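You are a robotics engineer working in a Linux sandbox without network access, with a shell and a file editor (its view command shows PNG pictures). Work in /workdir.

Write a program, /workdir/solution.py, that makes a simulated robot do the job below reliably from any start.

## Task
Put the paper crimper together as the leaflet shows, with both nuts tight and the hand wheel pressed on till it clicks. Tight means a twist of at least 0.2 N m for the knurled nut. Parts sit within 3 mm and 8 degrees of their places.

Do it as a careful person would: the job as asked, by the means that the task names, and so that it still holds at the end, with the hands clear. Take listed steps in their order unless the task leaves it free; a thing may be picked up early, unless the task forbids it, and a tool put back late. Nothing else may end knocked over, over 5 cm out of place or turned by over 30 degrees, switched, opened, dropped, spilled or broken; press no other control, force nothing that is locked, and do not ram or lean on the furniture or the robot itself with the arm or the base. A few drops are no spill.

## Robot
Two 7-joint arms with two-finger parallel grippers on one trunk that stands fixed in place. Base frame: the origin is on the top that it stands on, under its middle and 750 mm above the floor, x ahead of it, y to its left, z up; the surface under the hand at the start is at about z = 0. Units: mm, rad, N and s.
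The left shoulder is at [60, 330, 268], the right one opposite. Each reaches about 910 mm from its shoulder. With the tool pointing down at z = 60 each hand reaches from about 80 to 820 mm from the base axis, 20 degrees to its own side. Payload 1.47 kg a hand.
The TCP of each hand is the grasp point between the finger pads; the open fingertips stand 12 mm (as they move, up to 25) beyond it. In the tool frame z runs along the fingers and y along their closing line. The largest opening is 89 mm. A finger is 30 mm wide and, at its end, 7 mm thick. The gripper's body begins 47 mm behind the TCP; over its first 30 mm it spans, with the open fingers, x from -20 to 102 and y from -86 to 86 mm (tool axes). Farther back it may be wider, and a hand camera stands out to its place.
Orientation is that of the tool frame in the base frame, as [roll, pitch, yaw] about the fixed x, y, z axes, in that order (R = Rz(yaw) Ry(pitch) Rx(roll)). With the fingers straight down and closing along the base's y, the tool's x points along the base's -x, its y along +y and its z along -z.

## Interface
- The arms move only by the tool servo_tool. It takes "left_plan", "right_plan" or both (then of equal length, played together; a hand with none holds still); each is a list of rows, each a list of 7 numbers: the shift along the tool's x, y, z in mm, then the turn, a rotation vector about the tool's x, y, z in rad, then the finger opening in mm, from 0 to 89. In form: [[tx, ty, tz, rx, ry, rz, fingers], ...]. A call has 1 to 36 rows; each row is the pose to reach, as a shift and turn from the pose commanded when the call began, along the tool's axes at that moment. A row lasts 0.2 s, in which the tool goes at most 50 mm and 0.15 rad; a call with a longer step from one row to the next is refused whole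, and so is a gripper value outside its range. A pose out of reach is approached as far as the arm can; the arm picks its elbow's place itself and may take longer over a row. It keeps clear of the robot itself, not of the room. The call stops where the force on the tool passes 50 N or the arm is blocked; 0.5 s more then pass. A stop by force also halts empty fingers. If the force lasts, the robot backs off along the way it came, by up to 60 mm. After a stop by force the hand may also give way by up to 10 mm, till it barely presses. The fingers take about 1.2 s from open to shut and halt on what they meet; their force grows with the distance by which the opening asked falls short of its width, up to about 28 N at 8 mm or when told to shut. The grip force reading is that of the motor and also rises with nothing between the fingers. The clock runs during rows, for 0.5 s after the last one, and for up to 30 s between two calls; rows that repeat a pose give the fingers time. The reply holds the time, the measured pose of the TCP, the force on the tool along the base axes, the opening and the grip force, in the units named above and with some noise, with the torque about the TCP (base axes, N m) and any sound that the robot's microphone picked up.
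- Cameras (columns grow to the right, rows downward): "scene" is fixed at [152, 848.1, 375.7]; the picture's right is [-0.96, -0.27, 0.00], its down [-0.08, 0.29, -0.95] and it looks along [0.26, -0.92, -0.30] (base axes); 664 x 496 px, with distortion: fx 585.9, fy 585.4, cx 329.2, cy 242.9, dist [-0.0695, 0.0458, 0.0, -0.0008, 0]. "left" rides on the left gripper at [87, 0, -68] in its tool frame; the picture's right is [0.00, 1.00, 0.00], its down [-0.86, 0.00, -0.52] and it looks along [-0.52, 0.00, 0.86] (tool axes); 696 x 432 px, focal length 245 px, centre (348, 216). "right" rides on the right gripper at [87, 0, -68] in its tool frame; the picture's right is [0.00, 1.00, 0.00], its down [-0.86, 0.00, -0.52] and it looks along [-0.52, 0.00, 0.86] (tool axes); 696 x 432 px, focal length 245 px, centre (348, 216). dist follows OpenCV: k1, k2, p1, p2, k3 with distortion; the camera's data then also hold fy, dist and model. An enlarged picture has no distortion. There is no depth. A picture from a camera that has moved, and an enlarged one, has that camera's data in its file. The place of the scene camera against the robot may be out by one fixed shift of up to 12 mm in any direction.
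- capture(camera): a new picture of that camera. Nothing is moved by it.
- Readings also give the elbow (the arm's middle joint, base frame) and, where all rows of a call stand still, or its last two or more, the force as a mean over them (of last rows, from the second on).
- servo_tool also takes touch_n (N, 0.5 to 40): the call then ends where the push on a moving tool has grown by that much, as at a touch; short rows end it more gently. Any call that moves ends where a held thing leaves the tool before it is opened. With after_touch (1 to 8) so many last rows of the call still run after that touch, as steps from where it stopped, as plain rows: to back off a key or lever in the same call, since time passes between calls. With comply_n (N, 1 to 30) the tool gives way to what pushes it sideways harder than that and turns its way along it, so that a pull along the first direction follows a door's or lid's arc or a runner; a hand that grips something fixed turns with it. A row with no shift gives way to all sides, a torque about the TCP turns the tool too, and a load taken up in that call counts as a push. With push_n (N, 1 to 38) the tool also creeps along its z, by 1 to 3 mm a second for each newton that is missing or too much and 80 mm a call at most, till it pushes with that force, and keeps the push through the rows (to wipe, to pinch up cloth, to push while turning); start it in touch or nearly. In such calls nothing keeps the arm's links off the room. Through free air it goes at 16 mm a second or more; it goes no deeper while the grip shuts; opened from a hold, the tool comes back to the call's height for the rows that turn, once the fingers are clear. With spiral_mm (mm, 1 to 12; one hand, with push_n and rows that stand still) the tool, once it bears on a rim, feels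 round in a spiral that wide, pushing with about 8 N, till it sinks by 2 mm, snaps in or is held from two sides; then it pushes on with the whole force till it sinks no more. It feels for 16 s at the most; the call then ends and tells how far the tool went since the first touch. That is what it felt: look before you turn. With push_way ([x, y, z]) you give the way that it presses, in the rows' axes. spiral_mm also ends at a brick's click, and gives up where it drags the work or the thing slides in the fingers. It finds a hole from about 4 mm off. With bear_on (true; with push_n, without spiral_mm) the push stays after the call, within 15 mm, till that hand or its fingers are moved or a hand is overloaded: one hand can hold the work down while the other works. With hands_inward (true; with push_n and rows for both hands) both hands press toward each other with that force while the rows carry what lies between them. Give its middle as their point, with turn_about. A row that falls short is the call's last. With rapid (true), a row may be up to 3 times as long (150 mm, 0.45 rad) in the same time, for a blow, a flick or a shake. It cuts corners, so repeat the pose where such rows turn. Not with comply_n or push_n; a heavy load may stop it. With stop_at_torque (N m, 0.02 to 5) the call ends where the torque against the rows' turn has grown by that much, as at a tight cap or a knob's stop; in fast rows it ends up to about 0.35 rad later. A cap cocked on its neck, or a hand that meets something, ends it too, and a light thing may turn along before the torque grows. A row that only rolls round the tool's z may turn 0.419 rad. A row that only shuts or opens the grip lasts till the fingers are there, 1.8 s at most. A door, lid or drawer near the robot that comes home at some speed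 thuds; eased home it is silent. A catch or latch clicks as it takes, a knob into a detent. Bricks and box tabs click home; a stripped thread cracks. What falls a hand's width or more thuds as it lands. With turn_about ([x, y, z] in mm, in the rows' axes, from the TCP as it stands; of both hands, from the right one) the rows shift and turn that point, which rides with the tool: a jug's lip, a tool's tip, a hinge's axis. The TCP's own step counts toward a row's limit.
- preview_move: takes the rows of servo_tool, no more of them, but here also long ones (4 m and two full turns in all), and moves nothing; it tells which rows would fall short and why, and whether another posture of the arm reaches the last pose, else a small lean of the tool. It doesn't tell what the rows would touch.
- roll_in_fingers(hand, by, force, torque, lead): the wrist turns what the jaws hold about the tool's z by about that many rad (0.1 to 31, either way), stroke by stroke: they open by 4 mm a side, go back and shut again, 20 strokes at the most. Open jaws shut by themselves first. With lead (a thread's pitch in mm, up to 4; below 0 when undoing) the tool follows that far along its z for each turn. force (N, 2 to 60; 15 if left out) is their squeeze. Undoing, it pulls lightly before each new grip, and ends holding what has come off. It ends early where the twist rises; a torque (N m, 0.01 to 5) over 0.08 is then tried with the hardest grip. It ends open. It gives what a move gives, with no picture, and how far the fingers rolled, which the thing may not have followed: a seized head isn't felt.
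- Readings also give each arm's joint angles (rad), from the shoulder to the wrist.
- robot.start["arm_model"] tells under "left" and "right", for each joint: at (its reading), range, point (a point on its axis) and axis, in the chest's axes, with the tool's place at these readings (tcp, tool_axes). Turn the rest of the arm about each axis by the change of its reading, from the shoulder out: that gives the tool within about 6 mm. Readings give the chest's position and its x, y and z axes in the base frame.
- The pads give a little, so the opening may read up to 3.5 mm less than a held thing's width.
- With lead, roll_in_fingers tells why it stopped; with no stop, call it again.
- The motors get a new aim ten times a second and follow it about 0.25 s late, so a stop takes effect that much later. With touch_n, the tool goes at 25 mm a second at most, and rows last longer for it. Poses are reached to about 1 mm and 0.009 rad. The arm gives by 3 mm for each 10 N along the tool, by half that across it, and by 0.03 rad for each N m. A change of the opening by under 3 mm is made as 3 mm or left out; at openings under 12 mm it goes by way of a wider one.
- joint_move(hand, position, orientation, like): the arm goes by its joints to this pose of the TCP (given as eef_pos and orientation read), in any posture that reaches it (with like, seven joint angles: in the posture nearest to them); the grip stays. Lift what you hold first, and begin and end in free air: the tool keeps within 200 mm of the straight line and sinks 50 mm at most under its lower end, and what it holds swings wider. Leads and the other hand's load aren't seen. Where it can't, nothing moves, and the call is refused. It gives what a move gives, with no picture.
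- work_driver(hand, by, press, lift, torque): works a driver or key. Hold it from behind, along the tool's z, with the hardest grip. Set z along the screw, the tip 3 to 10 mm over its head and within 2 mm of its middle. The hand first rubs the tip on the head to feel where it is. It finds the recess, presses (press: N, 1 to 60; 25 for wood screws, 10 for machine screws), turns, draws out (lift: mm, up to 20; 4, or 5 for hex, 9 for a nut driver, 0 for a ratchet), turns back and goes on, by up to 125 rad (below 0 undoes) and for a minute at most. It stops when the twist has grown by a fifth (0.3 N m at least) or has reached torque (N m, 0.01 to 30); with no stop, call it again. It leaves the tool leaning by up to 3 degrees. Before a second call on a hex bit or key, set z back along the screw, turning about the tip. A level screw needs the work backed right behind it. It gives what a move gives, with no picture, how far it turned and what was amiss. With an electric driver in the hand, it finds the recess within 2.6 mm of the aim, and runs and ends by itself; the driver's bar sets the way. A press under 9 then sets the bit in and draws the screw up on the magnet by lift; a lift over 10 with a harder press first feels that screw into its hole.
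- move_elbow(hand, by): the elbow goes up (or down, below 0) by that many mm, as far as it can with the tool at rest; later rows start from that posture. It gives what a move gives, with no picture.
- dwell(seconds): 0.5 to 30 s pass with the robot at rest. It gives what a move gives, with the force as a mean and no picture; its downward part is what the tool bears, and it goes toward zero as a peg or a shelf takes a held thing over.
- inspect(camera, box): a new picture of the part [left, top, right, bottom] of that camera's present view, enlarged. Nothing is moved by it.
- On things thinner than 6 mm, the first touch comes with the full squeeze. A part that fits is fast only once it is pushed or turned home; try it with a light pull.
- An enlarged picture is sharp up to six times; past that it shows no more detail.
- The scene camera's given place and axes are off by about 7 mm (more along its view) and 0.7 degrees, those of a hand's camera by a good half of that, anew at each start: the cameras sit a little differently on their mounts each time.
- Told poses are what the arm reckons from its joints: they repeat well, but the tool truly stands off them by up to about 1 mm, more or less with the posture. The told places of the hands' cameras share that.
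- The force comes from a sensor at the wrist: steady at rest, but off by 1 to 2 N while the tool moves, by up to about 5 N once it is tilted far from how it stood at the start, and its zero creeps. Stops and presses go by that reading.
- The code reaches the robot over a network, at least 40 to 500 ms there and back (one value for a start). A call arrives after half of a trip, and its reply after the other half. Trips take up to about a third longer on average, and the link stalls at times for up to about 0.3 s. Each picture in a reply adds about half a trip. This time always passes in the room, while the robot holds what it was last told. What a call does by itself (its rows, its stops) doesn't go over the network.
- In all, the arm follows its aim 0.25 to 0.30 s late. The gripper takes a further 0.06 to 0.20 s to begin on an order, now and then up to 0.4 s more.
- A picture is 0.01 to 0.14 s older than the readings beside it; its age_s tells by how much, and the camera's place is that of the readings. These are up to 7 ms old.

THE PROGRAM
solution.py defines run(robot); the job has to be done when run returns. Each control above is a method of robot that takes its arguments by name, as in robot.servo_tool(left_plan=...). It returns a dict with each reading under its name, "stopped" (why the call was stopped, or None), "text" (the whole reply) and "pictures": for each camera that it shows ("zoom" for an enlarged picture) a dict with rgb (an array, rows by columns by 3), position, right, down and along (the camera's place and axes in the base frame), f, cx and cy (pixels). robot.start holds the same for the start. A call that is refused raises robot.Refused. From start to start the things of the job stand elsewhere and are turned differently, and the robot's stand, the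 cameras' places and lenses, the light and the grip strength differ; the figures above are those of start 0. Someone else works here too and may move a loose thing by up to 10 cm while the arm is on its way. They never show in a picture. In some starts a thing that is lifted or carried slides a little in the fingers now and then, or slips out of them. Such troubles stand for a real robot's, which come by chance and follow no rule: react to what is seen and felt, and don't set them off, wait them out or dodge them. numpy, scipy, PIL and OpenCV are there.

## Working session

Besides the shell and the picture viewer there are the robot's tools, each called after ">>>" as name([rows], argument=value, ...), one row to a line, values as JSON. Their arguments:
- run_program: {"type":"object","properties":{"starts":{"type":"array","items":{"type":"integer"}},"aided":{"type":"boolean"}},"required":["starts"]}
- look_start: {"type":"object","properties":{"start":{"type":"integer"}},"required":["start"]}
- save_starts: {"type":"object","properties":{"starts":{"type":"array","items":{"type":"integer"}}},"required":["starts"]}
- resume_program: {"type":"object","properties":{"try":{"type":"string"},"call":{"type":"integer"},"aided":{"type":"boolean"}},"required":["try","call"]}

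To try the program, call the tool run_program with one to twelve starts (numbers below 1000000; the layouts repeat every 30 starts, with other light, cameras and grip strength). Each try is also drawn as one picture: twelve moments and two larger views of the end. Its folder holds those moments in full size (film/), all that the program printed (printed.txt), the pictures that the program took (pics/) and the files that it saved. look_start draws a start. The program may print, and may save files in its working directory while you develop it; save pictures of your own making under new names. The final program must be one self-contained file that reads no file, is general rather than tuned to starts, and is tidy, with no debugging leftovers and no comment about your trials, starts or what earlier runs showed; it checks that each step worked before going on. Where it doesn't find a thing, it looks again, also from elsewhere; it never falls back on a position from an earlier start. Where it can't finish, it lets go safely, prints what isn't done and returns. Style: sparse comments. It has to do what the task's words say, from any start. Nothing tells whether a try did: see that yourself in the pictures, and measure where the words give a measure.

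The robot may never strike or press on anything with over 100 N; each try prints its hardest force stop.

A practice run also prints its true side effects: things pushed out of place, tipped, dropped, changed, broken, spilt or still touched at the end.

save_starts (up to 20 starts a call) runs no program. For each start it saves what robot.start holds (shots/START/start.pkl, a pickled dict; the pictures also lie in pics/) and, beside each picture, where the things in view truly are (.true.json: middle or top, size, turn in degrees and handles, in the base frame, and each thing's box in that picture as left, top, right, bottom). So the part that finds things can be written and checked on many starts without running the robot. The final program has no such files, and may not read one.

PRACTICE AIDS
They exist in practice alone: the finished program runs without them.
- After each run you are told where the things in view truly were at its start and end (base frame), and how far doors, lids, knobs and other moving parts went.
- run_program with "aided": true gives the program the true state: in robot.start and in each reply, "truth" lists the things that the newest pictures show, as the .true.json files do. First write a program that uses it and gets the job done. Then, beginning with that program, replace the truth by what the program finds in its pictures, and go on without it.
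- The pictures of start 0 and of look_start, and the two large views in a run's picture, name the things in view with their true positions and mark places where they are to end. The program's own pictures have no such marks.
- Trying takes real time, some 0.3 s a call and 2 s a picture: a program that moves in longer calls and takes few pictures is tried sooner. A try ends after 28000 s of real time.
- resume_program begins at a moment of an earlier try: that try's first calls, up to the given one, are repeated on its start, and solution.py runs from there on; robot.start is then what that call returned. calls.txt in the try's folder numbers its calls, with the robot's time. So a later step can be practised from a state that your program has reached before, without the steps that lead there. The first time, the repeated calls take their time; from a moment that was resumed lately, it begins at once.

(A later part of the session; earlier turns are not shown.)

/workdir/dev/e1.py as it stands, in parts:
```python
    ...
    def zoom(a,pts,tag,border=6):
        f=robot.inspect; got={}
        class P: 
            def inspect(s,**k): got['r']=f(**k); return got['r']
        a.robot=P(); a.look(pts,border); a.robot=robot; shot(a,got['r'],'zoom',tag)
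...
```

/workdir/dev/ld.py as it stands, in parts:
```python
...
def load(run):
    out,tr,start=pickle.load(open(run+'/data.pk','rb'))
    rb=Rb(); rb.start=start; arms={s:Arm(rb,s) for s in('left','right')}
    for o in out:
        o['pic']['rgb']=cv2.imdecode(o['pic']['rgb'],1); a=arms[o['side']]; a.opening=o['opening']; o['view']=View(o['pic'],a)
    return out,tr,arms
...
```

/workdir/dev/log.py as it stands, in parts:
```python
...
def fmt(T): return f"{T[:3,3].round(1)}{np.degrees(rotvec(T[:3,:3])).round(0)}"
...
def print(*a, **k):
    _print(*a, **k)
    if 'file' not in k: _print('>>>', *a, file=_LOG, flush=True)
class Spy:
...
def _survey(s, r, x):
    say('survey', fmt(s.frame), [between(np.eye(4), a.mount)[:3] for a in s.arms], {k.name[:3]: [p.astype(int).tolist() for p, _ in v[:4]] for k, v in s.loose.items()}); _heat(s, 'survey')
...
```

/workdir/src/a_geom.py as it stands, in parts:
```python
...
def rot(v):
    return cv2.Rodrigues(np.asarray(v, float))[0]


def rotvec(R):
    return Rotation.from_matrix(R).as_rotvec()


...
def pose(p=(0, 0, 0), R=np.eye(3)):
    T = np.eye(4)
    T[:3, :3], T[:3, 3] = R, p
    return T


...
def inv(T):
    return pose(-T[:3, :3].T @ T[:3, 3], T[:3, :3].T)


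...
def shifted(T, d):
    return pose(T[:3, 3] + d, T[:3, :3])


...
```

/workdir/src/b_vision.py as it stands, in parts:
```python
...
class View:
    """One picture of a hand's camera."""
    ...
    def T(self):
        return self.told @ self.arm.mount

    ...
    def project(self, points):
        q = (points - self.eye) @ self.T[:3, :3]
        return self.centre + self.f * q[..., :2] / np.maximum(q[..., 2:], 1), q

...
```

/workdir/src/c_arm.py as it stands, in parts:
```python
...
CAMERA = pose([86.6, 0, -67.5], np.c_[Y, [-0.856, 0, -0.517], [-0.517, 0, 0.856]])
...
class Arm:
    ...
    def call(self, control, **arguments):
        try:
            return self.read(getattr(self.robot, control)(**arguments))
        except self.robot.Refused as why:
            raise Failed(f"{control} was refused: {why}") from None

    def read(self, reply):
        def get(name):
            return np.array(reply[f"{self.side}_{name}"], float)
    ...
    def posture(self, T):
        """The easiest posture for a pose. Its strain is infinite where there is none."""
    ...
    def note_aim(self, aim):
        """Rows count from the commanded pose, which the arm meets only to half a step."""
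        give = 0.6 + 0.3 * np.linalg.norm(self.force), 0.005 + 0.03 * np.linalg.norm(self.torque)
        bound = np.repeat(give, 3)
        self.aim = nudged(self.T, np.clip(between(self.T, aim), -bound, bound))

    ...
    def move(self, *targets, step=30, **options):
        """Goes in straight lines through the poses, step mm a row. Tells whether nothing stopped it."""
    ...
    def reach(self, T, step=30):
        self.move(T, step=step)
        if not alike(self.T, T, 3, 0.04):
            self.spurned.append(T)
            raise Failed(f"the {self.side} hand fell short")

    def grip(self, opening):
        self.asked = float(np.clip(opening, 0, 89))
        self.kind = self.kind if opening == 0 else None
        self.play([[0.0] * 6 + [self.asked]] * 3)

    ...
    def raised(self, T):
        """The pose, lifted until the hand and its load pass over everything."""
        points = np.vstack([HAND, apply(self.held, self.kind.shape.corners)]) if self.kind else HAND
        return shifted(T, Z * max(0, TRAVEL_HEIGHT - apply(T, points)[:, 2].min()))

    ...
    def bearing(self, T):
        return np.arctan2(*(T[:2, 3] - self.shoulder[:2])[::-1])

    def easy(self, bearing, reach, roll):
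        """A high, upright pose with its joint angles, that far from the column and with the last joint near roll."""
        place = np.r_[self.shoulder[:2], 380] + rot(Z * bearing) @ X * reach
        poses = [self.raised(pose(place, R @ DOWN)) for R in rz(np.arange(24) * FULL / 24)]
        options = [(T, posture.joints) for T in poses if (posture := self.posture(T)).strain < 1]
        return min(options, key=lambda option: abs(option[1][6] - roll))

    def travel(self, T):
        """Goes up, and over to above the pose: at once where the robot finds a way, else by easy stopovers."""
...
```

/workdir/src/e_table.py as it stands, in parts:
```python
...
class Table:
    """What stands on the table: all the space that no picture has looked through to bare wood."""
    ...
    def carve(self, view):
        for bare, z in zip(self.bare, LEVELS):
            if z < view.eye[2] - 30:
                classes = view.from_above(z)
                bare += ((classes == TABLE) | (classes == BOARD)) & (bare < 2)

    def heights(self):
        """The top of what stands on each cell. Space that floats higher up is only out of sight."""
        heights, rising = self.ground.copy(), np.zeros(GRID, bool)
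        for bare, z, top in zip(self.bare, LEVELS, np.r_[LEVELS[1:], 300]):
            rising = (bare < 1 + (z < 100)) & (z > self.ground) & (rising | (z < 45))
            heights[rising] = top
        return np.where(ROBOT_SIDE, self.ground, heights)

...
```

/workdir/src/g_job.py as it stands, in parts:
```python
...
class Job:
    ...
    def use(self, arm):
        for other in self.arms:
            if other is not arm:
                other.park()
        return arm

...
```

View /workdir/tmp_a.png

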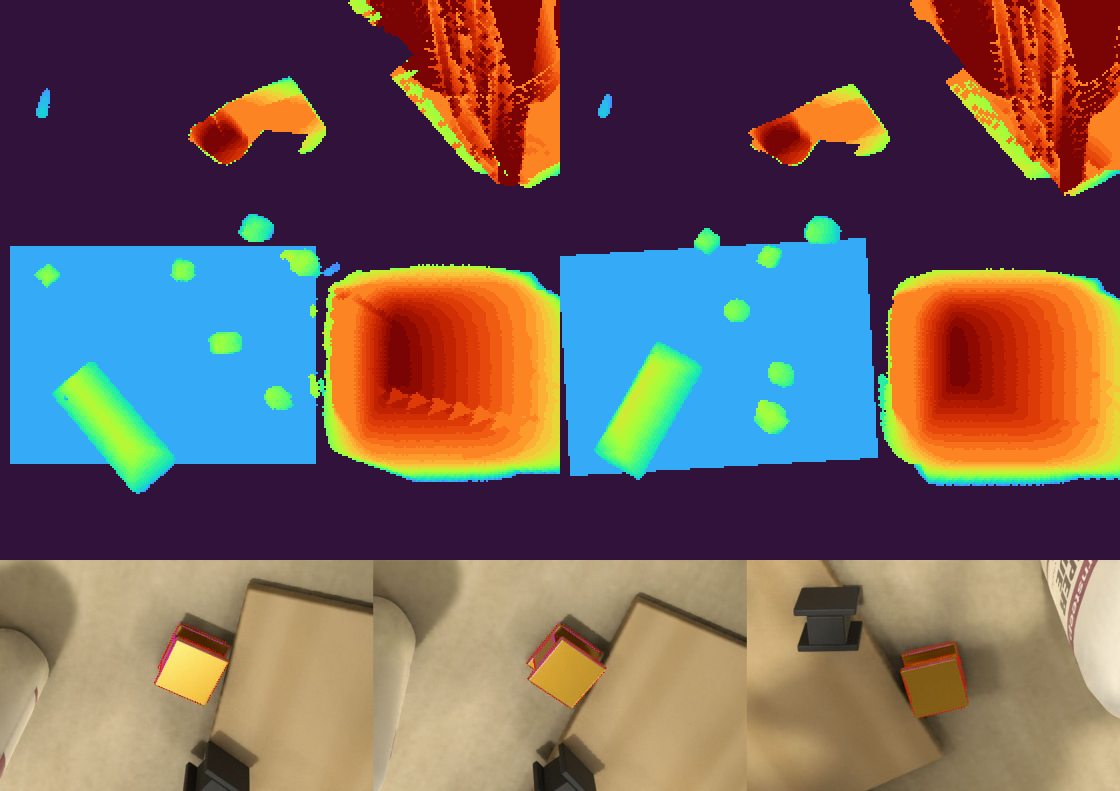

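```bash
cd /workdir; cat dev/bott.py | head -30; cat > dev/rv.py <<'EOF'
# loads the views of a run
import json, glob, pickle, types, os
src = ''.join(open(f).read() for f in sorted(glob.glob('/workdir/src/*.py'))); exec(src)
np.set_printoptions(precision=1, suppress=True, linewidth=200)
def loads(run):
    out = []
    with open(f'{run}/loads.pk', 'rb') as f:
        try:
            while 1: out.append(pickle.load(f))
        except EOFError: return out
def arms_of(run):
    A = {}
    for l in loads(run):
        v = l[2]; A[v['side']] = types.SimpleNamespace(mount=v['mount'], tint=v['tint'], opening=89, side=v['side'])
    return A
def wide(run, lo, hi, A):
    V = []
    for p in sorted(glob.glob(f'{run}/pics/*.json')):
        n, side = os.path.basename(p)[:-5].split('_')
        if side in A and lo <= int(n) <= hi:
            j = json.load(open(p)); j['rgb'] = cv2.imread(p[:-4] + 'png')[:, :, ::-1].copy()
            for a, b in (('f', 'focal'), ): j.setdefault(a, j.get(b))
            v = View(j, A[side]); v.n = int(n); V.append(v)
    return V
def heat(h): return cv2.applyColorMap((np.sqrt(np.clip(h / 180, 0, 1)) * 255).astype(np.uint8), cv2.COLORMAP_TURBO)[::-1, ::-1]
PAL = np.array([[0,0,0],[120,180,220],[40,90,160],[160,160,0],[0,200,255],[60,60,60],[230,230,230],[180,150,255],[200,0,200],[0,160,0]], np.uint8)
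EOF
cat runs/030_start71/pics/035_right.json
```

```text
import json,glob,cv2,numpy as np,sys
d=sys.argv[1]; ims=[]
for f in sorted(glob.glob(d+'/pics/*.json')):
    n=int(f.split('/')[-1].split('_')[0])
    if not int(sys.argv[2])<=n<=int(sys.argv[3]) or 'scene' in f: continue
    j=json.load(open(f)); R=np.c_[j['right'],j['down'],j['along']]
    P=np.array([[480,-345,z] for z in (169,150,130,0)]+[[480+25*np.cos(a),-345+25*np.sin(a),0] for a in np.arange(0,6.3,.2)])
    q=(P-j['position'])@R; uv=q[:,:2]/q[:,2:]*j['f']+[j['cx'],j['cy']]
    if q[0,2]<20 or not(0<uv[1,0]<696 and 0<uv[1,1]<432) or j['position'][1]>0: continue
    im=cv2.imread(f[:-4]+'png')
    for p in uv: cv2.circle(im,(int(p[0]),int(p[1])),2,(0,255,0),-1)
    c=uv[1].astype(int); s=int(j['f']/q[1,2]*50); im=cv2.copyMakeBorder(im,600,600,600,600,0)[600+c[1]-s:600+c[1]+s,600+c[0]-s:600+c[0]+s]
    im=cv2.resize(im,(300,300)); cv2.putText(im,str(n),(5,20),0,.7,(0,0,255),2); ims.append(im)
ims=ims[:15]; ims+=[ims[0]*0]*(-len(ims)%5)
cv2.imwrite('tmp_a.png',np.vstack([np.hstack(ims[i:i+5]) for i in range(0,len(ims),5)]))
{"position": [239.8, -619.7, 399.7], "right": [-0.9542, 0.292, 0.0654], "down": [0.2912, 0.8559, 0.4274], "along": [0.0688, 0.4268, -0.9017], "f": 245.0, "cx": 348.0, "cy": 216.0, "age_s": 0.033}
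```

```bash
cd /workdir; cat > dev/t8.py <<'EOF'
exec(open('/workdir/dev/rv.py').read())
run='runs/030_start71'; A=arms_of(run)
V=wide(run,1,56,A); t=Table(V); ims=[heat(t.heights())[20:200,480:680]]
W=wide(run,57,150,A); print([v.n for v in W])
for i,v in enumerate(W):
    t.carve(v)
    if i%3==2: ims.append(heat(t.heights())[20:200,480:680])
a=np.hstack(ims[:5]); 
cr=[]
for v in V[-8:]+W:
    uv,q=v.project(np.array([480,-345,100.]))
    if q[2]>30 and 0<uv[0]<696 and 0<uv[1]<380:
        c=uv.astype(int); s=int(v.f/q[2]*100)
        f=lambda im: cv2.resize(cv2.copyMakeBorder(im,600,600,600,600,0)[600+c[1]-s:600+c[1]+s,600+c[0]-s:600+c[0]+s],(200,200))
        cr.append(np.vstack([f(v.rgb[:,:,::-1].copy()),f(PAL[v.colours])]))
cr=np.hstack(cr[::max(1,len(cr)//5)][:5])
cv2.imwrite('tmp_a.png',np.vstack([cv2.resize(a,(1000,180)),cv2.resize(cr,(1000,400))]))
EOF
OMP_NUM_THREADS=1 python dev/t8.py
```

```text
[59, 62, 66, 98, 101, 105, 116, 119, 122, 131, 134, 137]
```

View /workdir/tmp_a.png

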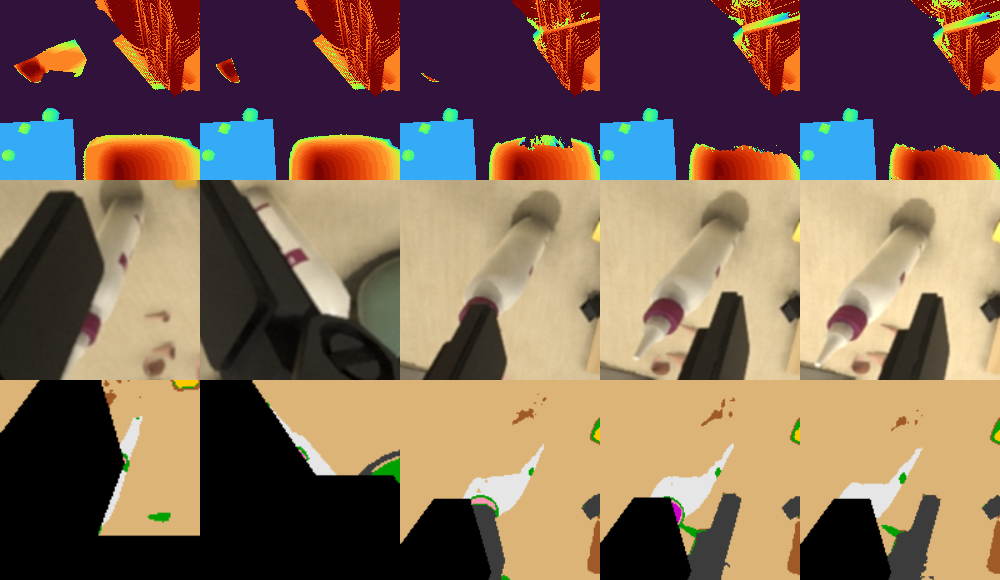

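```bash
cd /workdir; python -c "
import cv2,numpy as np,glob
ims=[]
for r in sorted(glob.glob('runs/02[89]_*')+glob.glob('runs/030_*')):
    for p in sorted(glob.glob(r+'/v*_survey.png'))[:2]:
        im=cv2.imread(p)[30:130,470:600].copy(); cv2.putText(im,r.split('start')[1],(2,95),0,.4,(255,255,255),1); ims.append(im)
ims=ims[:40]; ims+=[ims[0]*0]*(-len(ims)%8)
cv2.imwrite('tmp_a.png',np.vstack([np.hstack(ims[i:i+8]) for i in range(0,len(ims),8)]))"
```

```text
(no output)
```

View /workdir/tmp_a.png

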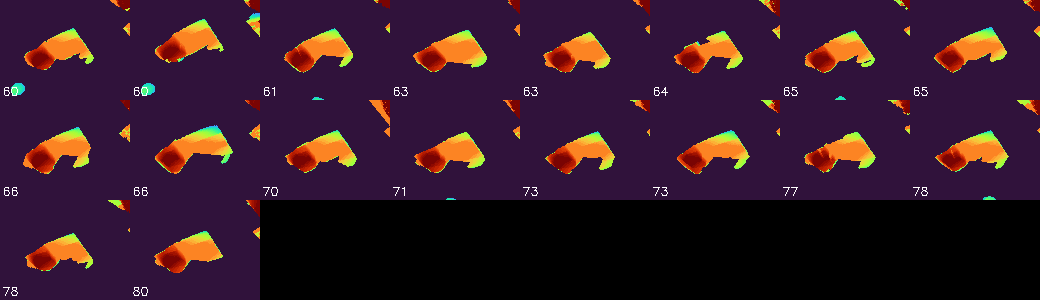

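```bash
cd /workdir; grep -i -E "hardest" runs/030_start{61,71}/printed.txt | tail -3 | cut -c1-200; grep -A16 -m1 "locate hand wheel" runs/030_start71/log.txt | sed "s/'hardest.*46 N'//" | grep -v "{}" | cut -c1-200; echo; echo == 73; grep -v -E "  (load|frame) 0|^#[0-9]+ [0-9]+s (insert|set_down|tighten)$" runs/030_start73/log.txt | cut -c1-175 | head -120
```

```text
#538 1035s locate hand wheel [224. 136.] -> [225.8 136.1  24.5][  0.  -0. -15.] up [0. 0. 1.] 0.67 3
#538 1035s plan left c2.6 w45 g13 53>40 seat
#546 1059s picked ov 0.95 0.82 op 44.5 held [-0.8  0.   0.2] F [-0.3  2.2 -2. ]
#546 1059s insert
#547 1059s     REFUSED joint_move it found no way ther [ 234.6 -108.6  284.4]
#548 1059s     REFUSED joint_move it found no way ther [196.8 -13.8 380. ]
#549 1059s     REFUSED joint_move it found no way ther [256.5  16.5 380. ]
#550 1059s     REFUSED joint_move it found no way ther [309.8  57.  380. ]
#550 1059s insert FAILED the left arm finds no way there 
>>> hand wheel: the left arm finds no way there

== 73
#46 88s survey [214.6 -19.6   0.3][  0.   0. 166.] [array([-2.4,  2.3,  5.7]), array([ 3.7,  1.5, -2.5])] {'bea': [[246, -312], [388, -208]], 'pre': [[208, -430], [350, -116]]
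#46 88s end -1
#55 101s locate bearing block [ 246. -312.] -> [ 247.4 -312.1   21.5][  0.   0. 166.] up [0. 0. 1.] 0.73 3
#55 101s plan right c3.2 w20 g13 38>38 seat
#63 121s picked ov 0.95 0.77 op 19.5 held [-0.2  0.  -0.1] F [ 1.  -0.5 -1.6]
#72 134s     ! servo_tool {'stopped': 'in row 7 (riuch as was asked; the '} [171.   10.1 146.8] F [ 0.9 -1.   0. ] op 19.5
#77 140s     ! servo_tool {'stopped': 'in row 7 (riuch as was asked; the '} [171.3   9.9 147. ] F [ 1.  -0.7  0.1] op 19.5
#80 145s     ! servo_tool {'stopped': 'in row 7 (riuch as was asked; the '} [169.8  10.1 147. ] F [ 0.6 -0.9 -0.2] op 19.5
#83 150s     ! servo_tool {'stopped': 'in row 7 (riuch as was asked; the '} [171.5   9.8 147. ] F [ 0.9 -0.9 -0.1] op 19.5
#86 154s     ! servo_tool {'stopped': 'in row 7 (riuch as was asked; the '} [170.5   9.5 146.9] F [ 1.  -0.8 -0.1] op 19.5
#89 159s     ! servo_tool {'stopped': 'in row 7 (riuch as was asked; the '} [171.2  10.5 147. ] F [ 0.7 -1.  -0.1] op 19.5
#92 164s     ! servo_tool {'stopped': 'in row 7 (riuch as was asked; the '} [169.    9.6 146.9] F [ 0.6 -0.8 -0.1] op 19.5
#95 169s     ! servo_tool {'stopped': 'in row 7 (riuch as was asked; the '} [171.6  10.7 146.8] F [ 0.8 -0.8 -0.1] op 19.5
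#98 174s     ! servo_tool {'stopped': 'in row 7 (riuch as was asked; the '} [169.4  10.9 147. ] F [ 0.7 -0.9 -0.3] op 19.5
#101 178s     ! servo_tool {'stopped': 'in row 7 (riuch as was asked; the '} [170.9   8.9 146.9] F [ 0.9 -0.6 -0.2] op 19.5
#104 183s     ! servo_tool {'stopped': 'in row 7 (riuch as was asked; the '} [167.9  10.9 146.9] F [ 1.1 -0.5 -0.4] op 19.5
#107 188s     ! servo_tool {'stopped': 'in row 7 (riuch as was asked; the '} [172.2   9.9 146.9] F [ 1.  -0.7 -0.1] op 19.5
#110 193s     ! servo_tool {'stopped': 'in row 8 (riuch as was asked; the '} [169.8   6.9 143.8] F [ 1.6 -2.8 -2. ] op 19.5
#113 198s     ! servo_tool {'stopped': 'in row 6 (riuch as was asked; the '} [171.   12.1 147. ] F [ 0.9 -0.4 -0.2] op 19.5
#115 200s insert FAILED it does not go in 0.66
>>> bearing block: it does not go in
#119 211s   release [-100.3  278.3   20.4][-0. -0. -1.] F [ 0.8 -0.7 -0.6] lean 38
#131 229s locate bearing block [ 247.7 -313.4] -> [ 248.4 -310.4   21.7][ -0.   0. -15.] up [-0. -0.  1.] 0.71 3
#131 229s plan right c3.1 w20 g13 38>38 seat
#139 249s picked ov 0.96 0.78 op 19.5 held [ 0.1  0.  -0. ] F [ 1.2 -0.3 -1.7]
#148 262s     ! servo_tool {'stopped': 'in row 8 (riuch as was asked; the '} [170.2   7.4 142.7] F [ 0.8 -0.9 -1.3] op 19.5
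#153 268s     ! servo_tool {'stopped': 'in row 6 (riuch as was asked; the '} [171.2   9.5 145.1] F [ 0.9 -0.6 -0.1] op 19.5
#156 273s     ! servo_tool {'stopped': 'in row 7 (riuch as was asked; the '} [169.8  10.  145.1] F [ 0.7 -0.9  0. ] op 19.5
#159 278s     ! servo_tool {'stopped': 'in row 7 (riuch as was asked; the '} [171.8   8.8 145. ] F [ 0.6 -0.7 -0.1] op 19.5
#162 282s     ! servo_tool {'stopped': 'in row 8 (riuch as was asked; the '} [170.    7.8 143.2] F [ 1.3 -1.1 -0.7] op 19.5
#165 287s     ! servo_tool {'stopped': 'in row 7 (riuch as was asked; the '} [170.4  10.7 145.3] F [ 0.8 -0.5 -0.2] op 19.5
#168 292s     ! servo_tool {'stopped': 'in row 7 (riuch as was asked; the '} [169.9   8.2 143.7] F [ 1.3 -1.  -0.2] op 19.5
#171 297s     ! servo_tool {'stopped': 'in row 7 (riuch as was asked; the '} [171.5  10.  145. ] F [ 0.6 -0.9  0. ] op 19.5
#174 302s     ! servo_tool {'stopped': 'in row 7 (riuch as was asked; the '} [169.1  10.7 145.2] F [ 0.9 -0.6 -0.1] op 19.5
#177 307s     ! servo_tool {'stopped': 'in row 8 (riuch as was asked; the '} [170.5   7.1 142.7] F [ 0.7 -1.1 -1.2] op 19.5
#180 312s     ! servo_tool {'stopped': 'in row 7 (riuch as was asked; the '} [168.1  10.3 145. ] F [ 1.  -0.3 -0.2] op 19.5
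#183 316s     ! servo_tool {'stopped': 'in row 7 (riuch as was asked; the '} [171.5   7.7 144.1] F [ 0.7 -1.1  0. ] op 19.5
#186 325s   release [50.9  2.6 43.4][  0.  -0. 180.] F [ 1.1 -0.1 -1.4] lean 36
#192 334s SEATED bearing block ov 0.53 0.79 [ 0.1 -0.2  0.1][ 0.4 -0.2 -0.5]
#201 345s locate bearing block [ 388. -208.] -> [ 390.  -209.1   10.2][ -1. -90.  -1.] up [ 1.  0. -0.] 0.64 3
#201 345s plan right c2.9 w26 g13 30>60 [ 328. -254.   22.]
#209 369s picked ov 0.99 0.84 op 25.9 held [0.2 0.  0.2] F [-0.2  0.6 -1.4]
#213 380s   release [-165.9  200.7   22.1][ 109. -143.    0.] F [ 1.2 -0.2 -2.1] lean 60
#225 396s locate bearing block [ 328. -254.] -> [ 327.4 -255.6   22. ][ 0. -0. 61.] up [ 0. -0.  1.] 0.69 3
#225 396s plan right c2.5 w20 g13 8>8 seat
#233 417s picked ov 0.97 0.78 op 19.5 held [ 0.3  0.  -0.2] F [-0.2  0.3 -0.8]
#234 420s     ! joint_move {'stopped': 'stopped (right hand): the held thing left the tool; the commanded pose is now the measured', 'heard': 'thud', 'stopped (right hand)': '
#235 421s insert FAILED it slipped out of the fingers 
>>> bearing block: it slipped out of the fingers
#279 501s survey [214.6 -19.6   0.3][  0.   0. 166.] [array([-2.4,  2.3,  5.7]), array([ 3.7,  1.5, -2.5])] {'bea': [[330, -220]], 'pre': [[208, -430], [350, -114]], 'dri': [[
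#288 511s NOT SEATED bearing block ov 0.97 0.04 [-0.   0.   0.2][-0.  0.  0.]
>>> bearing block: it is not seen on its seat
#332 590s survey [214.5 -19.6   0.2][  0.   0. 166.] [array([-2.4,  2.3,  5.7]), array([ 3.7,  1.5, -2.5])] {'bea': [[330, -220]], 'pre': [[208, -428], [350, -116]], 'dri': [[
#341 602s locate bearing block [ 330. -220.] -> [ 331.1 -218.4   22.4][-0. -0. 17.] up [ 0. -0.  1.] 0.67 3
#341 602s plan right c2.5 w20 g13 0>0 seat
#349 624s picked ov 0.97 0.82 op 19.5 held [-0.2  0.  -0. ] F [-0.2  0.3 -1.2]
#358 640s   release [-49.8   0.3  74.6][ -0.   0. 180.] F [ 0.   0.4 -1.2] lean 0
#364 649s SEATED bearing block ov 0.97 0.84 [-0.2 -0.  -0.6][ 0.2  0.  -0.4]
#374 664s locate drive roller [202. 326.] -> [201.6 326.5  22.7][ 68.  70. -68.] up [-1. -0.  0.] 0.59 3
#374 664s locate top roller [292. 332.] -> [291.9 328.5  22.2][ 68.  70. -68.] up [-1. -0.  0.] 0.39 3
#374 664s plan left c4.0 w29 g13 15>5 seat
#382 689s picked ov 0.86 0.50 op 28.5 held [-0.   0.  -0.6] F [ 0.3  0.6 -1.1]
#391 707s   release [-0.1 -0.4 48.6][ 117.  -21. -117.] F [ 0.   0.1 -1.2] lean 5
#397 716s SEATED drive roller ov 0.92 0.69 [-0.7 -0.2 -0.4][ 0.  -0.3 -0.4]
#406 732s locate top roller [292. 332.] -> [291.4 329.3  23.1][ 68.  70. -68.] up [-1. -0. -0.] 0.65 3
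#406 732s plan left c1.0 w29 g13 10>0 seat
#414 752s picked ov 0.73 0.59 op 28.5 held [ 0.4  0.  -0.5] F [ 0.3  0.5 -1.2]
#423 767s   release [-0.6  0.2 78.2][ 8. 90.  8.] F [-0.2  1.7  2.6] lean 1
#429 777s SEATED top roller ov 0.9 0.80 [-1.1  0.   0.4][-0.  -0.  -0.2]
#439 792s locate pressure block [ 208. -428.] -> [ 209.5 -431.3   21.7][ 0. -0. 69.] up [0. 0. 1.] 0.73 3
#439 792s plan right c3.3 w26 g13 60>60 [ 326. -256.   22.]
#447 817s picked ov 0.24 0.76 op 25.9 held [-0.3  0.  -0.8] F [ 1.4 -0.3 -1.9]
#451 826s   release [-161.8  204.3   21.8][  0.  -0. -92.] F [ 1.3 -0.4 -1.8] lean 60
#463 842s locate pressure block [ 326. -256.] -> [ 325.9 -257.    22.6][   0.    0. -106.] up [-0. -0.  1.] 0.68 3
#463 842s plan right c1.4 w20 g13 8>7 seat
#471 863s picked ov 0.96 0.72 op 19.5 held [ 0.1  0.  -0.4] F [-0.4  0.1 -0.5]
#480 878s   release [-50.2   0.   97.7][ 0. -0. -0.] F [-0.1  0.6 -0.4] lean 7
#486 888s SEATED pressure block ov 0.61 0.80 [-0.1  0.1 -1. ][ 0.1  0.2 -0.1]
#495 897s locate pressure block [ 350. -116.] -> [ 353.7 -115.9   10. ][105. -36. 105.] up [1. 0. 0.] 0.60 3
#495 897s plan right c4.0 w26 g13 45>45 [ 328. -254.   22.]
#503 923s picked ov 0.97 0.90 op 25.9 held [ 0.1  0.  -0. ] F [ 0.7  0.  -1.5]
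#505 927s set_down FAILED the pressure block can't be placed as it is held 0.98
>>> pressure block: the pressure block can't be placed as it is held
#508 939s     ! servo_tool {'stopped': 'in row 13 (rmuch as was asked; the'} [ 362.7 -104.7   39.4] F [ 0.2 -0.1  0. ] op 25.9
#509 940s   release [-159.4   60.1   13.1][-19. -88. -19.] F [ 0.4 -0.1 -0.3] lean 38
#521 956s locate pressure block [ 354.  -115.5] -> [ 354.9 -115.    10. ][-30. -86. -30.] up [ 1.  0. -0.] 0.60 3
#521 956s plan right c4.0 w26 g13 45>45 [ 328. -254.   22.]
#529 982s picked ov 0.94 0.90 op 25.9 held [0.2 0.  0.1] F [ 0.5 -0.1 -1.6]
#533 993s   release [-166.1  201.5   23.5][  29. -111. -111.] F [-0.5  0.5  0.1] lean 40
#545 1009s locate pressure block [ 328. -254.] -> [ 327.7 -254.6   22.4][  16. -119. -119.] up [ 0.  1. -0.] 0.58 3
#545 1009s plan right c3.2 w20 g13 53>38 seat
#553 1030s picked ov 0.41 0.90 op 19.5 held [0.3 0.  0. ] F [-1.1  1.8 -0.7]
#562 1045s     ! servo_tool {'stopped': 'in row 7 (riuch as was asked; the '} [170.4   8.7 147.7] F [ 0.7 -0.5 -0.4] op 19.5
#567 1051s     ! servo_tool {'stopped': 'in row 6 (riuch as was asked; the '} [170.7   8.1 148.3] F [ 0.9 -0.5 -0.3] op 19.5
#570 1056s     ! servo_tool {'stopped': 'in row 6 (riuch as was asked; the '} [169.6   8.5 148.2] F [ 1.  -0.5 -0.4] op 19.5
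#573 1060s     ! servo_tool {'stopped': 'in row 6 (riuch as was asked; the '} [171.8   7.8 148.2] F [ 0.8 -0.5 -0.4] op 19.5
#576 1065s     ! servo_tool {'stopped': 'in row 6 (riuch as was asked; the '} [170.6   7.8 148.3] F [ 0.9 -0.5 -0.3] op 19.5
#579 1072s   release [49.8 -3.1 99.6][180.   0.  -0.] F [ 1.1  3.5 -0.2] lean 44
#585 1081s SEATED pressure block ov 0.88 0.78 [-0.1  0.  -0.1][-0.1  0.4 -0.4]
#594 1092s locate bridge plate [ 192. -182.] -> [ 189.6 -184.5    9.6][ -0.   0. 149.] up [-0. -0.  1.] 0.66 3
#594 1092s plan left c0.9 w14 g13 0>0 seat
#596 1097s     REFUSED joint_move it found no way ther [ 189.6 -184.5  274.2]
#598 1101s     REFUSED joint_move it found no way ther [ 189.6 -184.5  274.2]
#599 1104s pick FAILED the left arm finds no way there 
>>> bridge plate: the left arm finds no way there
#609 1118s locate bridge plate [ 192. -182.] -> [ 189.4 -184.4    9.2][ -0.   0. 149.] up [-0.  0.  1.] 0.65 3
#609 1118s plan left c0.9 w14 g13 0>0 seat
#611 1124s     REFUSED joint_move it found no way ther [ 189.4 -184.4  274.2]
#613 1129s     REFUSED joint_move it found no way ther [ 189.4 -184.4  274.2]
#614 1131s pick FAILED the left arm finds no way there 
>>> bridge plate: the left arm finds no way there
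#624 1146s locate bridge plate [ 192. -182.] -> [ 189.5 -184.4    9.5][ -0.   0. 149.] up [-0.  0.  1.] 0.62 3
#624 1146s plan left c1.2 w32 g13 0>0 seat
#633 1173s picked ov 0.93 0.79 op 32.0 held [-0.4  0.   0.2] F [ 0.2  0.2 -5.3]
#642 1186s     ! servo_tool {'stopped': 'in row 6 (lech as was asked; the c'} [216.  -19.5 175.8] F [ 0.7  0.6 -5.3] op 32.0
#647 1193s     ! servo_tool {'stopped': 'in row 7 (lech as was asked; the c'} [216.5 -19.7 176. ] F [-0.4  1.1 -3.7] op 32.0
#650 1198s     ! servo_tool {'stopped': 'in row 7 (lech as was asked; the c'} [216.2 -19.4 174.8] F [ 0.6  0.9 -5.5] op 32.0
#653 1203s     ! servo_tool {'stopped': 'in row 7 (lech as was asked; the c'} [218.2 -20.2 176.3] F [ 0.6  0.4 -3.2] op 32.0
#656 1207s     ! servo_tool {'stopped': 'in row 6 (lech as was asked; the c'} [216.5 -20.8 176.6] F [ 0.8  0.3 -3.7] op 32.0
#659 1212s     ! servo_tool {'stopped': 'in row 7 (lech as was asked; the c'} [216.3 -18.7 175.1] F [-0.9  1.1 -5.8] op 32.0
```

```bash
cd /workdir; grep -B8 -A75 -m1 "locate hand wheel" runs/030_start71/log.txt | sed "s/'hardest.*46 N'//" | cut -c1-150 | sed -n '1,10p;28,62p'; sed -n 5,12p runs/030_start73/log.txt | cut -c1-150; python -c "
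import cv2,numpy as np,glob
r='runs/030_start73/'
fs=sorted(glob.glob(r+'v006[5-9]*')+glob.glob(r+'v007[0-4]*')); print(fs)
ims=[cv2.imread(p) for p in fs[2:4]]
a=np.hstack(ims); b=cv2.imread('runs/030_start71/film/09_1102s.png'); print(b.shape)
b=cv2.resize(b,(int(b.shape[1]*500/b.shape[0]),500)); b=cv2.copyMakeBorder(b,0,0,0,a.shape[1]-b.shape[1],0)
cv2.imwrite('tmp_a.png',np.vstack([a,b]))"
```

```text
#525 1017s       ! servo_tool {} [311.   46.6 273.9] F [-0.1  0.  -0.2] op 70.3
#526 1019s     ! joint_move {} [249.   77.  279.7] F [-0.2  0.2 -0.4] op 70.3
#527 1019s   frame 0.66 [-0.1 -0.7  0.1][-0.  -0.1  0.1]
#528 1019s SEATED nut ov 0.73 0.66 [ 0.2  0.  -0.3][ 0.2  0.1 -0. ]
#529 1024s   ! joint_move {} [ 340.7 -682.2  380.5] F [ 0.  -0.1 -0.3] op 70.3
#530 1029s   ! joint_move {} [182.8  60.8 277.3] F [0.4 0.6 0.1] op 69.9
#533 1031s   ! joint_move {} [219.5  51.8 276. ] F [0.2 0.4 0.2] op 69.9
#536 1035s   ! joint_move {} [301.1 170.  275.2] F [0.4 0.1 0.2] op 69.9
#538 1035s locate hand wheel [224. 136.] -> [225.8 136.1  24.5][  0.  -0. -15.] up [0. 0. 1.] 0.67 3
#538 1035s plan left c2.6 w45 g13 53>40 seat
#552 1059s     REFUSED joint_move it found no way ther [308.9  56.2 380. ]
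#553 1059s     REFUSED joint_move it found no way ther [309.3  56.6 380. ]
#554 1059s     REFUSED joint_move it found no way ther [309.8  57.  380. ]
#555 1063s     ! servo_tool {} [232.8 140.   87.1] F [-0.2  2.4 -2.1] op 44.5
#556 1067s     ! servo_tool {} [232.9 140.   42.7] F [-0.2  2.3 -1.9] op 44.5
#556 1067s   release [ 83.2 136.1  25.4][  0.   0. -74.] F [-0.2  2.3 -1.9] lean 53
#557 1068s       ! servo_tool {} [232.9 139.9  42.2] F [-0.1  2.4 -1.7] op 52.8
#558 1071s       ! servo_tool {} [232.3 140.3 277.1] F [-0.3  2.2 -1.7] op 52.8
#559 1073s       ! servo_tool {} [232.4 140.3 276.9] F [-0.2  2.2 -1.6] op 69.5
#560 1078s   ! joint_move {} [185.8  61.4 277.1] F [0.4 0.7 0.1] op 69.5
#563 1080s   ! joint_move {} [222.   52.  275.6] F [ 0.3  0.4 -0.1] op 69.5
#566 1084s   ! joint_move {} [302.8 170.9 274.8] F [0.2 0.2 0. ] op 69.5
#568 1084s locate hand wheel [226.1 136.7] -> [224.8 136.8  24.5][ -0.  -0. 135.] up [ 0. -0.  1.] 0.64 3
#568 1084s plan left c2.6 w45 g13 53>40 seat
#569 1094s     ! joint_move {} [231.2 140.  276.9] F [-0.4  2.1 -1.8] op 69.5
#570 1096s     ! servo_tool {} [231.3 140.  276.8] F [-0.5  2.2 -1.7] op 57.8
#571 1098s     ! servo_tool {} [231.9 139.8  90.7] F [-0.4  2.2 -1.5] op 57.8
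#573 1102s     ! servo_tool {} [232.3 140.8  41. ] F [-0.4  2.3 -1.6] op 57.8
#574 1103s     ! servo_tool {} [232.2 140.8  41.1] F [-0.3  2.3 -1.6] op 57.8
#575 1105s     ! servo_tool {} [232.2 140.8  41.1] F [-0.4  2.4 -1.3] op 44.5
#576 1108s     ! servo_tool {} [232.3 140.7 282.9] F [-0.4  2.4 -1.9] op 44.5
#576 1108s picked ov 0.95 0.81 op 44.5 held [0.1 0.  0.1] F [-0.4  2.4 -1.9]
#576 1108s insert
#577 1108s     REFUSED joint_move it found no way ther [ 238.3 -110.   284.2]
#578 1108s     REFUSED joint_move it found no way ther [199.  -12.9 380. ]
#579 1108s     REFUSED joint_move it found no way ther [257.1  16.9 380. ]
#580 1108s     REFUSED joint_move it found no way ther [309.1  56.4 380. ]
#580 1108s insert FAILED the left arm finds no way there 
>>> hand wheel: the left arm finds no way there
#580 1108s set_down
#581 1108s     REFUSED joint_move it found no way ther [232.1 141.  282. ]
#582 1108s     REFUSED joint_move it found no way ther [309.1  56.4 380. ]
#583 1108s     REFUSED joint_move it found no way ther [309.1  56.4 380. ]
#584 1108s     REFUSED joint_move it found no way ther [309.1  56.4 380. ]
#585 1113s     ! servo_tool {} [232.2 140.5  86.6] F [-0.4  2.3 -1.9] op 44.5
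#63 121s picked ov 0.95 0.77 op 19.5 held [-0.2  0.  -0.1] F [ 1.  -0.5 -1.6]
#63 121s insert
#65 124s   load 0.83 [-2.7 -0.   3. ][-0.5  0.1 -0.6]
#66 124s   frame 0.66 [1.9 0.1 0.3][ 0.  -0.3  0.3]
#69 129s   load 0.83 [ 2.9 -0.   0.1][-0.2  0.2  0. ]
#70 129s   frame 0.64 [-0.8  0.2  0.7][-0.1  0.  -0.1]
#72 134s     ! servo_tool {'stopped': 'in row 7 (riuch as was asked; the '} [171.   10.1 146.8] F [ 0.9 -1.   0. ] op 19.5
#74 135s   load 0.81 [ 0.4  0.  -0.5][-0.2  0.5  0. ]
['runs/030_start73/v0065_load.jpg', 'runs/030_start73/v0066_frame.jpg', 'runs/030_start73/v0069_load.jpg', 'runs/030_start73/v0070_frame.jpg', 'runs/030_start73/v0074_load.jpg']
(400, 640, 3)
```

View /workdir/tmp_a.png

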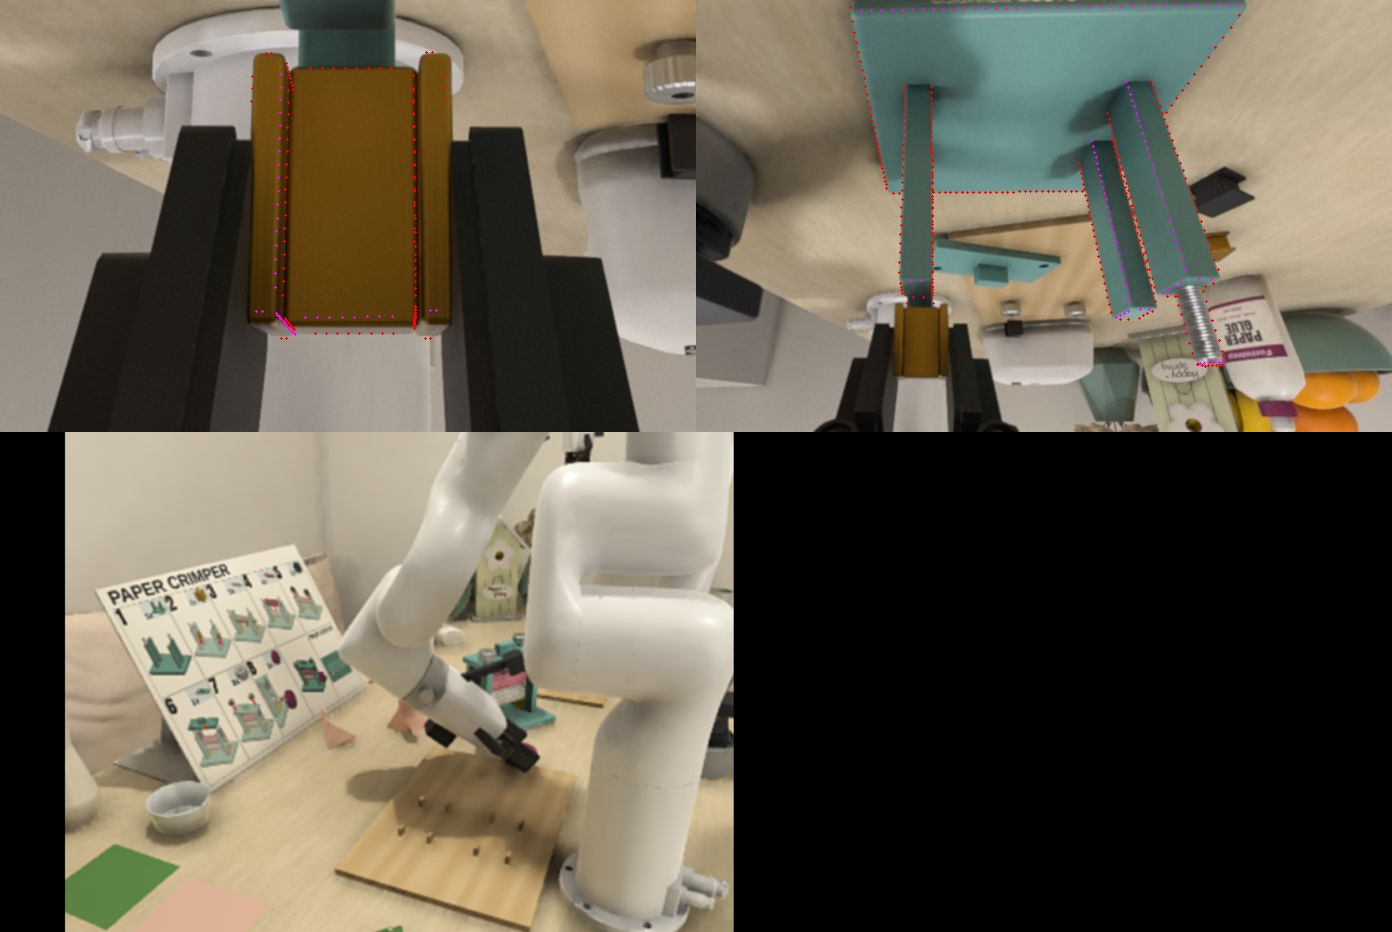

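```bash
cd /workdir; cat dev/exp_travel.py; ls runs/030_start71/pics | tail -150 | head -20 | tr '\n' ' '; grep -n -i "refus" runs/030_start71/printed.txt | head -3; cat > dev/t9.py <<'EOF'
exec(open('/workdir/dev/rv.py').read())
for p in sorted(glob.glob('runs/030_start71/pics/*zoom.json')):
    j=json.load(open(p)); u,_,v=np.linalg.svd(np.c_[j['right'],j['down'],j['along']]); T=pose(j['position'],u@v)@inv(CAMERA)
    if np.linalg.norm(T[:3,3]-[232,140,90])<15: print(p, T[:3,3], rotvec(T[:3,:3]).round(4).tolist(), T[:3,:3].round(2).tolist()); break
EOF
python dev/t9.py
```

```text
def run(robot):
    job = Job(Spy(robot)); rng = np.random.default_rng(int(abs(robot.start['left_eef_pos'][0] * 1000 + robot.start['right_eef_pos'][1] * 77))); rec = []
    for arm in job.arms: arm.move(shifted(arm.aim, Z * max(5, 340 - arm.aim[2, 3])))
    for arm, n in zip(job.arms, (25, 45)):
        job.use(arm); arm.grip(26)
        for k in range(n):
            while True:
                zone = rng.random() < 0.5
                p = np.array([rng.uniform(170, 400), rng.uniform(-90, 90) if zone else arm.outward[1] * rng.uniform(-200, 440), rng.uniform(20, 140) if zone else 20])
                if not zone and rng.random() < 0.5: p[0] = rng.uniform(180, 240)
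                R = rot(Z * rng.uniform(0, FULL)) @ DOWN @ rot(Y * rng.uniform(-1.05, 1.05)) @ rot(X * rng.normal() * 0.15)
                T = pose(p, R)
                if arm.posture(T).strain < MOST_STRAIN and arm.posture(arm.raised(T)).strain < MOST_STRAIN + .5 and arm.crowding(R, p) < 5: break
            q0, T0, n0, t0 = arm.joints, arm.T, _S['n'], _S['t']
            try: arm.travel(T); ok = 1
            except Failed as e: ok = 0; say('FAIL', e)
            say(arm.side, ok, 'calls', _S['n'] - n0, 't', round(_S['t'] - t0, 1), fmt(T), _lean(T), 'from', q0, 'like', arm.posture(T).joints, 'got', arm.joints)
            rec.append((arm.side, ok, _S['n'] - n0, q0, T0, T, arm.posture(T).joints, arm.joints))
            if not ok:
                try:
                    r = arm.robot.preview_move(**{arm.side + '_plan': arm.rows([arm.raised(T)], [40])[:36]}); say('   preview', r['text'][:400].replace('\n', ' | '))
                    arm.reach(arm.raised(T)); say('   servo ok', arm.joints)
                except Exception as e: say('   servo fails', e, _dm(arm.T, arm.raised(T)))
    pickle.dump(rec, open('rec.pk', 'wb'))
    for arm in job.arms: arm.park()
525_zoom.json 525_zoom.png 526_zoom.json 526_zoom.png 535_zoom.json 535_zoom.png 579_zoom.json 579_zoom.png 580_zoom.json 580_zoom.png 583_left.json 583_left.png 584_zoom.json 584_zoom.png 586_left.json 586_left.png 587_zoom.json 587_zoom.png 589_left.json 589_left.png runs/030_start71/pics/595_zoom.json [232.2 140.4  90.7] [0.5746, -2.1629, 0.2858] [[-0.53, -0.5, -0.69], [-0.3, 0.87, -0.4], [0.79, -0.0, -0.61]]
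```

```bash
cd /workdir; cat > dev/exp_ref.py <<'EOF'


def run(robot):
    job = Job(Spy(robot)); L, Rr = job.arms
    for arm in job.arms: arm.move(shifted(arm.aim, Z * max(5, 340 - arm.aim[2, 3])))
    job.use(L)
    T = pose([232.2, 140.4, 41], rot([0.5746, -2.1629, 0.2858]))
    po = L.posture(T); print('model', po.strain, po.joints.round(2).tolist(), 'raised', L.posture(L.raised(T)).joints.round(2).tolist())
    def jm(T, **k):
        try:
            L.call('joint_move', hand='left', position=T[:3, 3].tolist(), orientation=Rotation.from_matrix(T[:3, :3]).as_euler('xyz').tolist(), **k); L.note_aim(T); print('ok', fmt(T), L.joints.round(2).tolist()); return True
        except Failed as e: print('REF', fmt(T), e); return False
    for z, op in ((282, 44), (277, 70), (300, 0)):
        L.travel(T); L.grip(op); print('at', L.joints.round(2).tolist())
        L.reach(shifted(T, Z * 50)); print('low', L.joints.round(2).tolist())
        L.reach(shifted(T, Z * (z - 41))); print('up', L.joints.round(2).tolist())
        P, q = L.easy(L.bearing(L.T), 370, L.joints[6]); print('stop', q.round(2).tolist())
        jm(P, like=q.tolist()) or jm(P) or print(L.move(P), L.joints.round(2).tolist())
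EOF
dev/mk dev/exp_ref.py
```

```text
(no output)
```

>>> run_program(starts=[71])

```text
start 71: the program ran to its end; ended at 36 s after 18 calls; force stops 0; side effects: none; picture: runs/031_start71/film.png
truly, at the start (base frame, mm): crimper frame middle [299.0, -5.0, 70.0], turned -121.0 degrees; bearing block middle [200.0, -331.0, 22.0], turned -152.0 degrees; pressure block middle [377.0, -268.0, 18.0], turned -122.0 degrees; bearing block middle [388.0, -382.0, 10.0], turned -139.0 degrees; pressure block middle [362.0, -330.0, 22.0], turned 66.0 degrees; drive roller middle [199.0, 304.0, 23.0], turned -177.0 degrees; top roller middle [288.0, 320.0, 23.0], turned -177.0 degrees; bridge plate middle [209.0, -209.0, 23.0], turned 150.0 degrees; knurled nut middle [244.0, -341.0, 19.0], turned -97.0 degrees; knurled nut middle [308.0, -298.0, 19.0], turned -167.0 degrees; hand wheel middle [226.0, 135.0, 22.0], turned 104.0 degrees; wide three-petal cone middle [432.0, 96.0, 18.0], its own corners [[397.0, 130.0, 16.0], [405.0, 57.0, 9.0], [423.0, 57.0, 30.0], [458.0, 102.0, 3.0]], 49% lying open; narrow three-petal cone middle [429.0, 14.0, 27.0], its own corners [[403.0, 43.0, 2.0], [417.0, -24.0, 2.0], [454.0, -14.0, 2.0], [460.0, 41.0, 1.0]], 67% lying open; flattened three-petal cone middle [509.0, 186.0, 12.0], its own corners [[501.0, 207.0, 1.0], [474.0, 158.0, 0.0], [560.0, 142.0, 5.0], [505.0, 208.0, 3.0]], 62% lying open; wide two-petal cone middle [496.0, -36.0, 11.0], its own corners [[466.0, -28.0, 23.0], [486.0, -63.0, 1.0], [497.0, -70.0, 15.0], [514.0, -21.0, 4.0]], 47% lying open; glue nozzle middle [480.0, -345.0, 169.0], turned to 120.0 degrees (shut 0.0, open 120.0)
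truly, at the end (base frame, mm): crimper frame middle [299.0, -5.0, 70.0], turned -121.0 degrees; bearing block middle [200.0, -331.0, 22.0], turned -152.0 degrees; pressure block middle [377.0, -268.0, 18.0], turned -122.0 degrees; bearing block middle [388.0, -382.0, 10.0], turned -139.0 degrees; pressure block middle [362.0, -330.0, 22.0], turned 66.0 degrees; drive roller middle [199.0, 304.0, 23.0], turned -177.0 degrees; top roller middle [288.0, 320.0, 23.0], turned -177.0 degrees; bridge plate middle [209.0, -209.0, 23.0], turned 150.0 degrees; knurled nut middle [244.0, -341.0, 19.0], turned -97.0 degrees; knurled nut middle [308.0, -298.0, 19.0], turned -167.0 degrees; hand wheel middle [226.0, 135.0, 22.0], turned 104.0 degrees; rose bouquet middle [427.0, -811.0, 145.0], turned -90.0 degrees; bird house ornament middle [509.0, -607.0, 138.0], turned -144.0 degrees; sixty second key middle [207.0, -589.0, 99.0], slid to -0.0 (shut 0.0, open 2.0); thirty second key middle [207.0, -559.0, 99.0], slid to -0.0 (shut 0.0, open 2.0); small banana bunch middle [637.0, -790.0, 231.0], turned 6.0 degrees
truly, parts that move: glue nozzle turns from 0 (shut) to 120 (open) degrees: 120 at the start, 120 to 120 on the way, 120 at the end; sixty second key slides from 0 (shut) to 2 (open) mm: -0 at the start, -0 to -0 on the way, -0 at the end; thirty second key slides from 0 (shut) to 2 (open) mm: -0 at the start, -0 to -0 on the way, -0 at the end
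model 0.17639968823886779 [-0.48, 0.31, 0.77, 2.58, 0.51, 1.06, -2.7] raised [1.13, -0.49, -0.78, 2.41, 0.41, 1.63, -2.2]
at [0.22, -0.32, 0.01, 2.37, 0.6, 1.81, -2.47]
low [0.26, 0.06, 0.04, 2.57, 0.64, 1.3, -2.76]
up [0.24, -0.33, -0.0, 2.37, 0.6, 1.82, -2.46]
stop [0.72, -0.35, 0.09, 1.95, 0.03, 1.54, -2.6]
ok [308.7  56.  380. ][ 23. 178.   0.] [0.72, -0.35, 0.08, 1.96, 0.03, 1.54, -2.6]
at [0.22, -0.33, 0.01, 2.37, 0.6, 1.81, -2.47]
low [0.25, 0.06, 0.04, 2.57, 0.64, 1.3, -2.76]
up [0.23, -0.33, 0.0, 2.38, 0.6, 1.81, -2.47]
stop [0.73, -0.35, 0.08, 1.95, 0.03, 1.54, -2.6]
ok [309.1  56.4 380. ][ 23. 178.   0.] [0.73, -0.35, 0.09, 1.95, 0.03, 1.54, -2.6]
at [0.23, -0.32, 0.01, 2.37, 0.59, 1.81, -2.47]
low [0.26, 0.06, 0.04, 2.57, 0.64, 1.3, -2.76]
up [0.24, -0.35, -0.01, 2.33, 0.6, 1.86, -2.43]
stop [0.86, -0.35, -0.02, 1.95, -0.01, 1.54, -2.3]
ok [308.4  55.8 380. ][  0. 180.   0.] [0.85, -0.35, -0.01, 1.95, -0.0, 1.54, -2.31]
```

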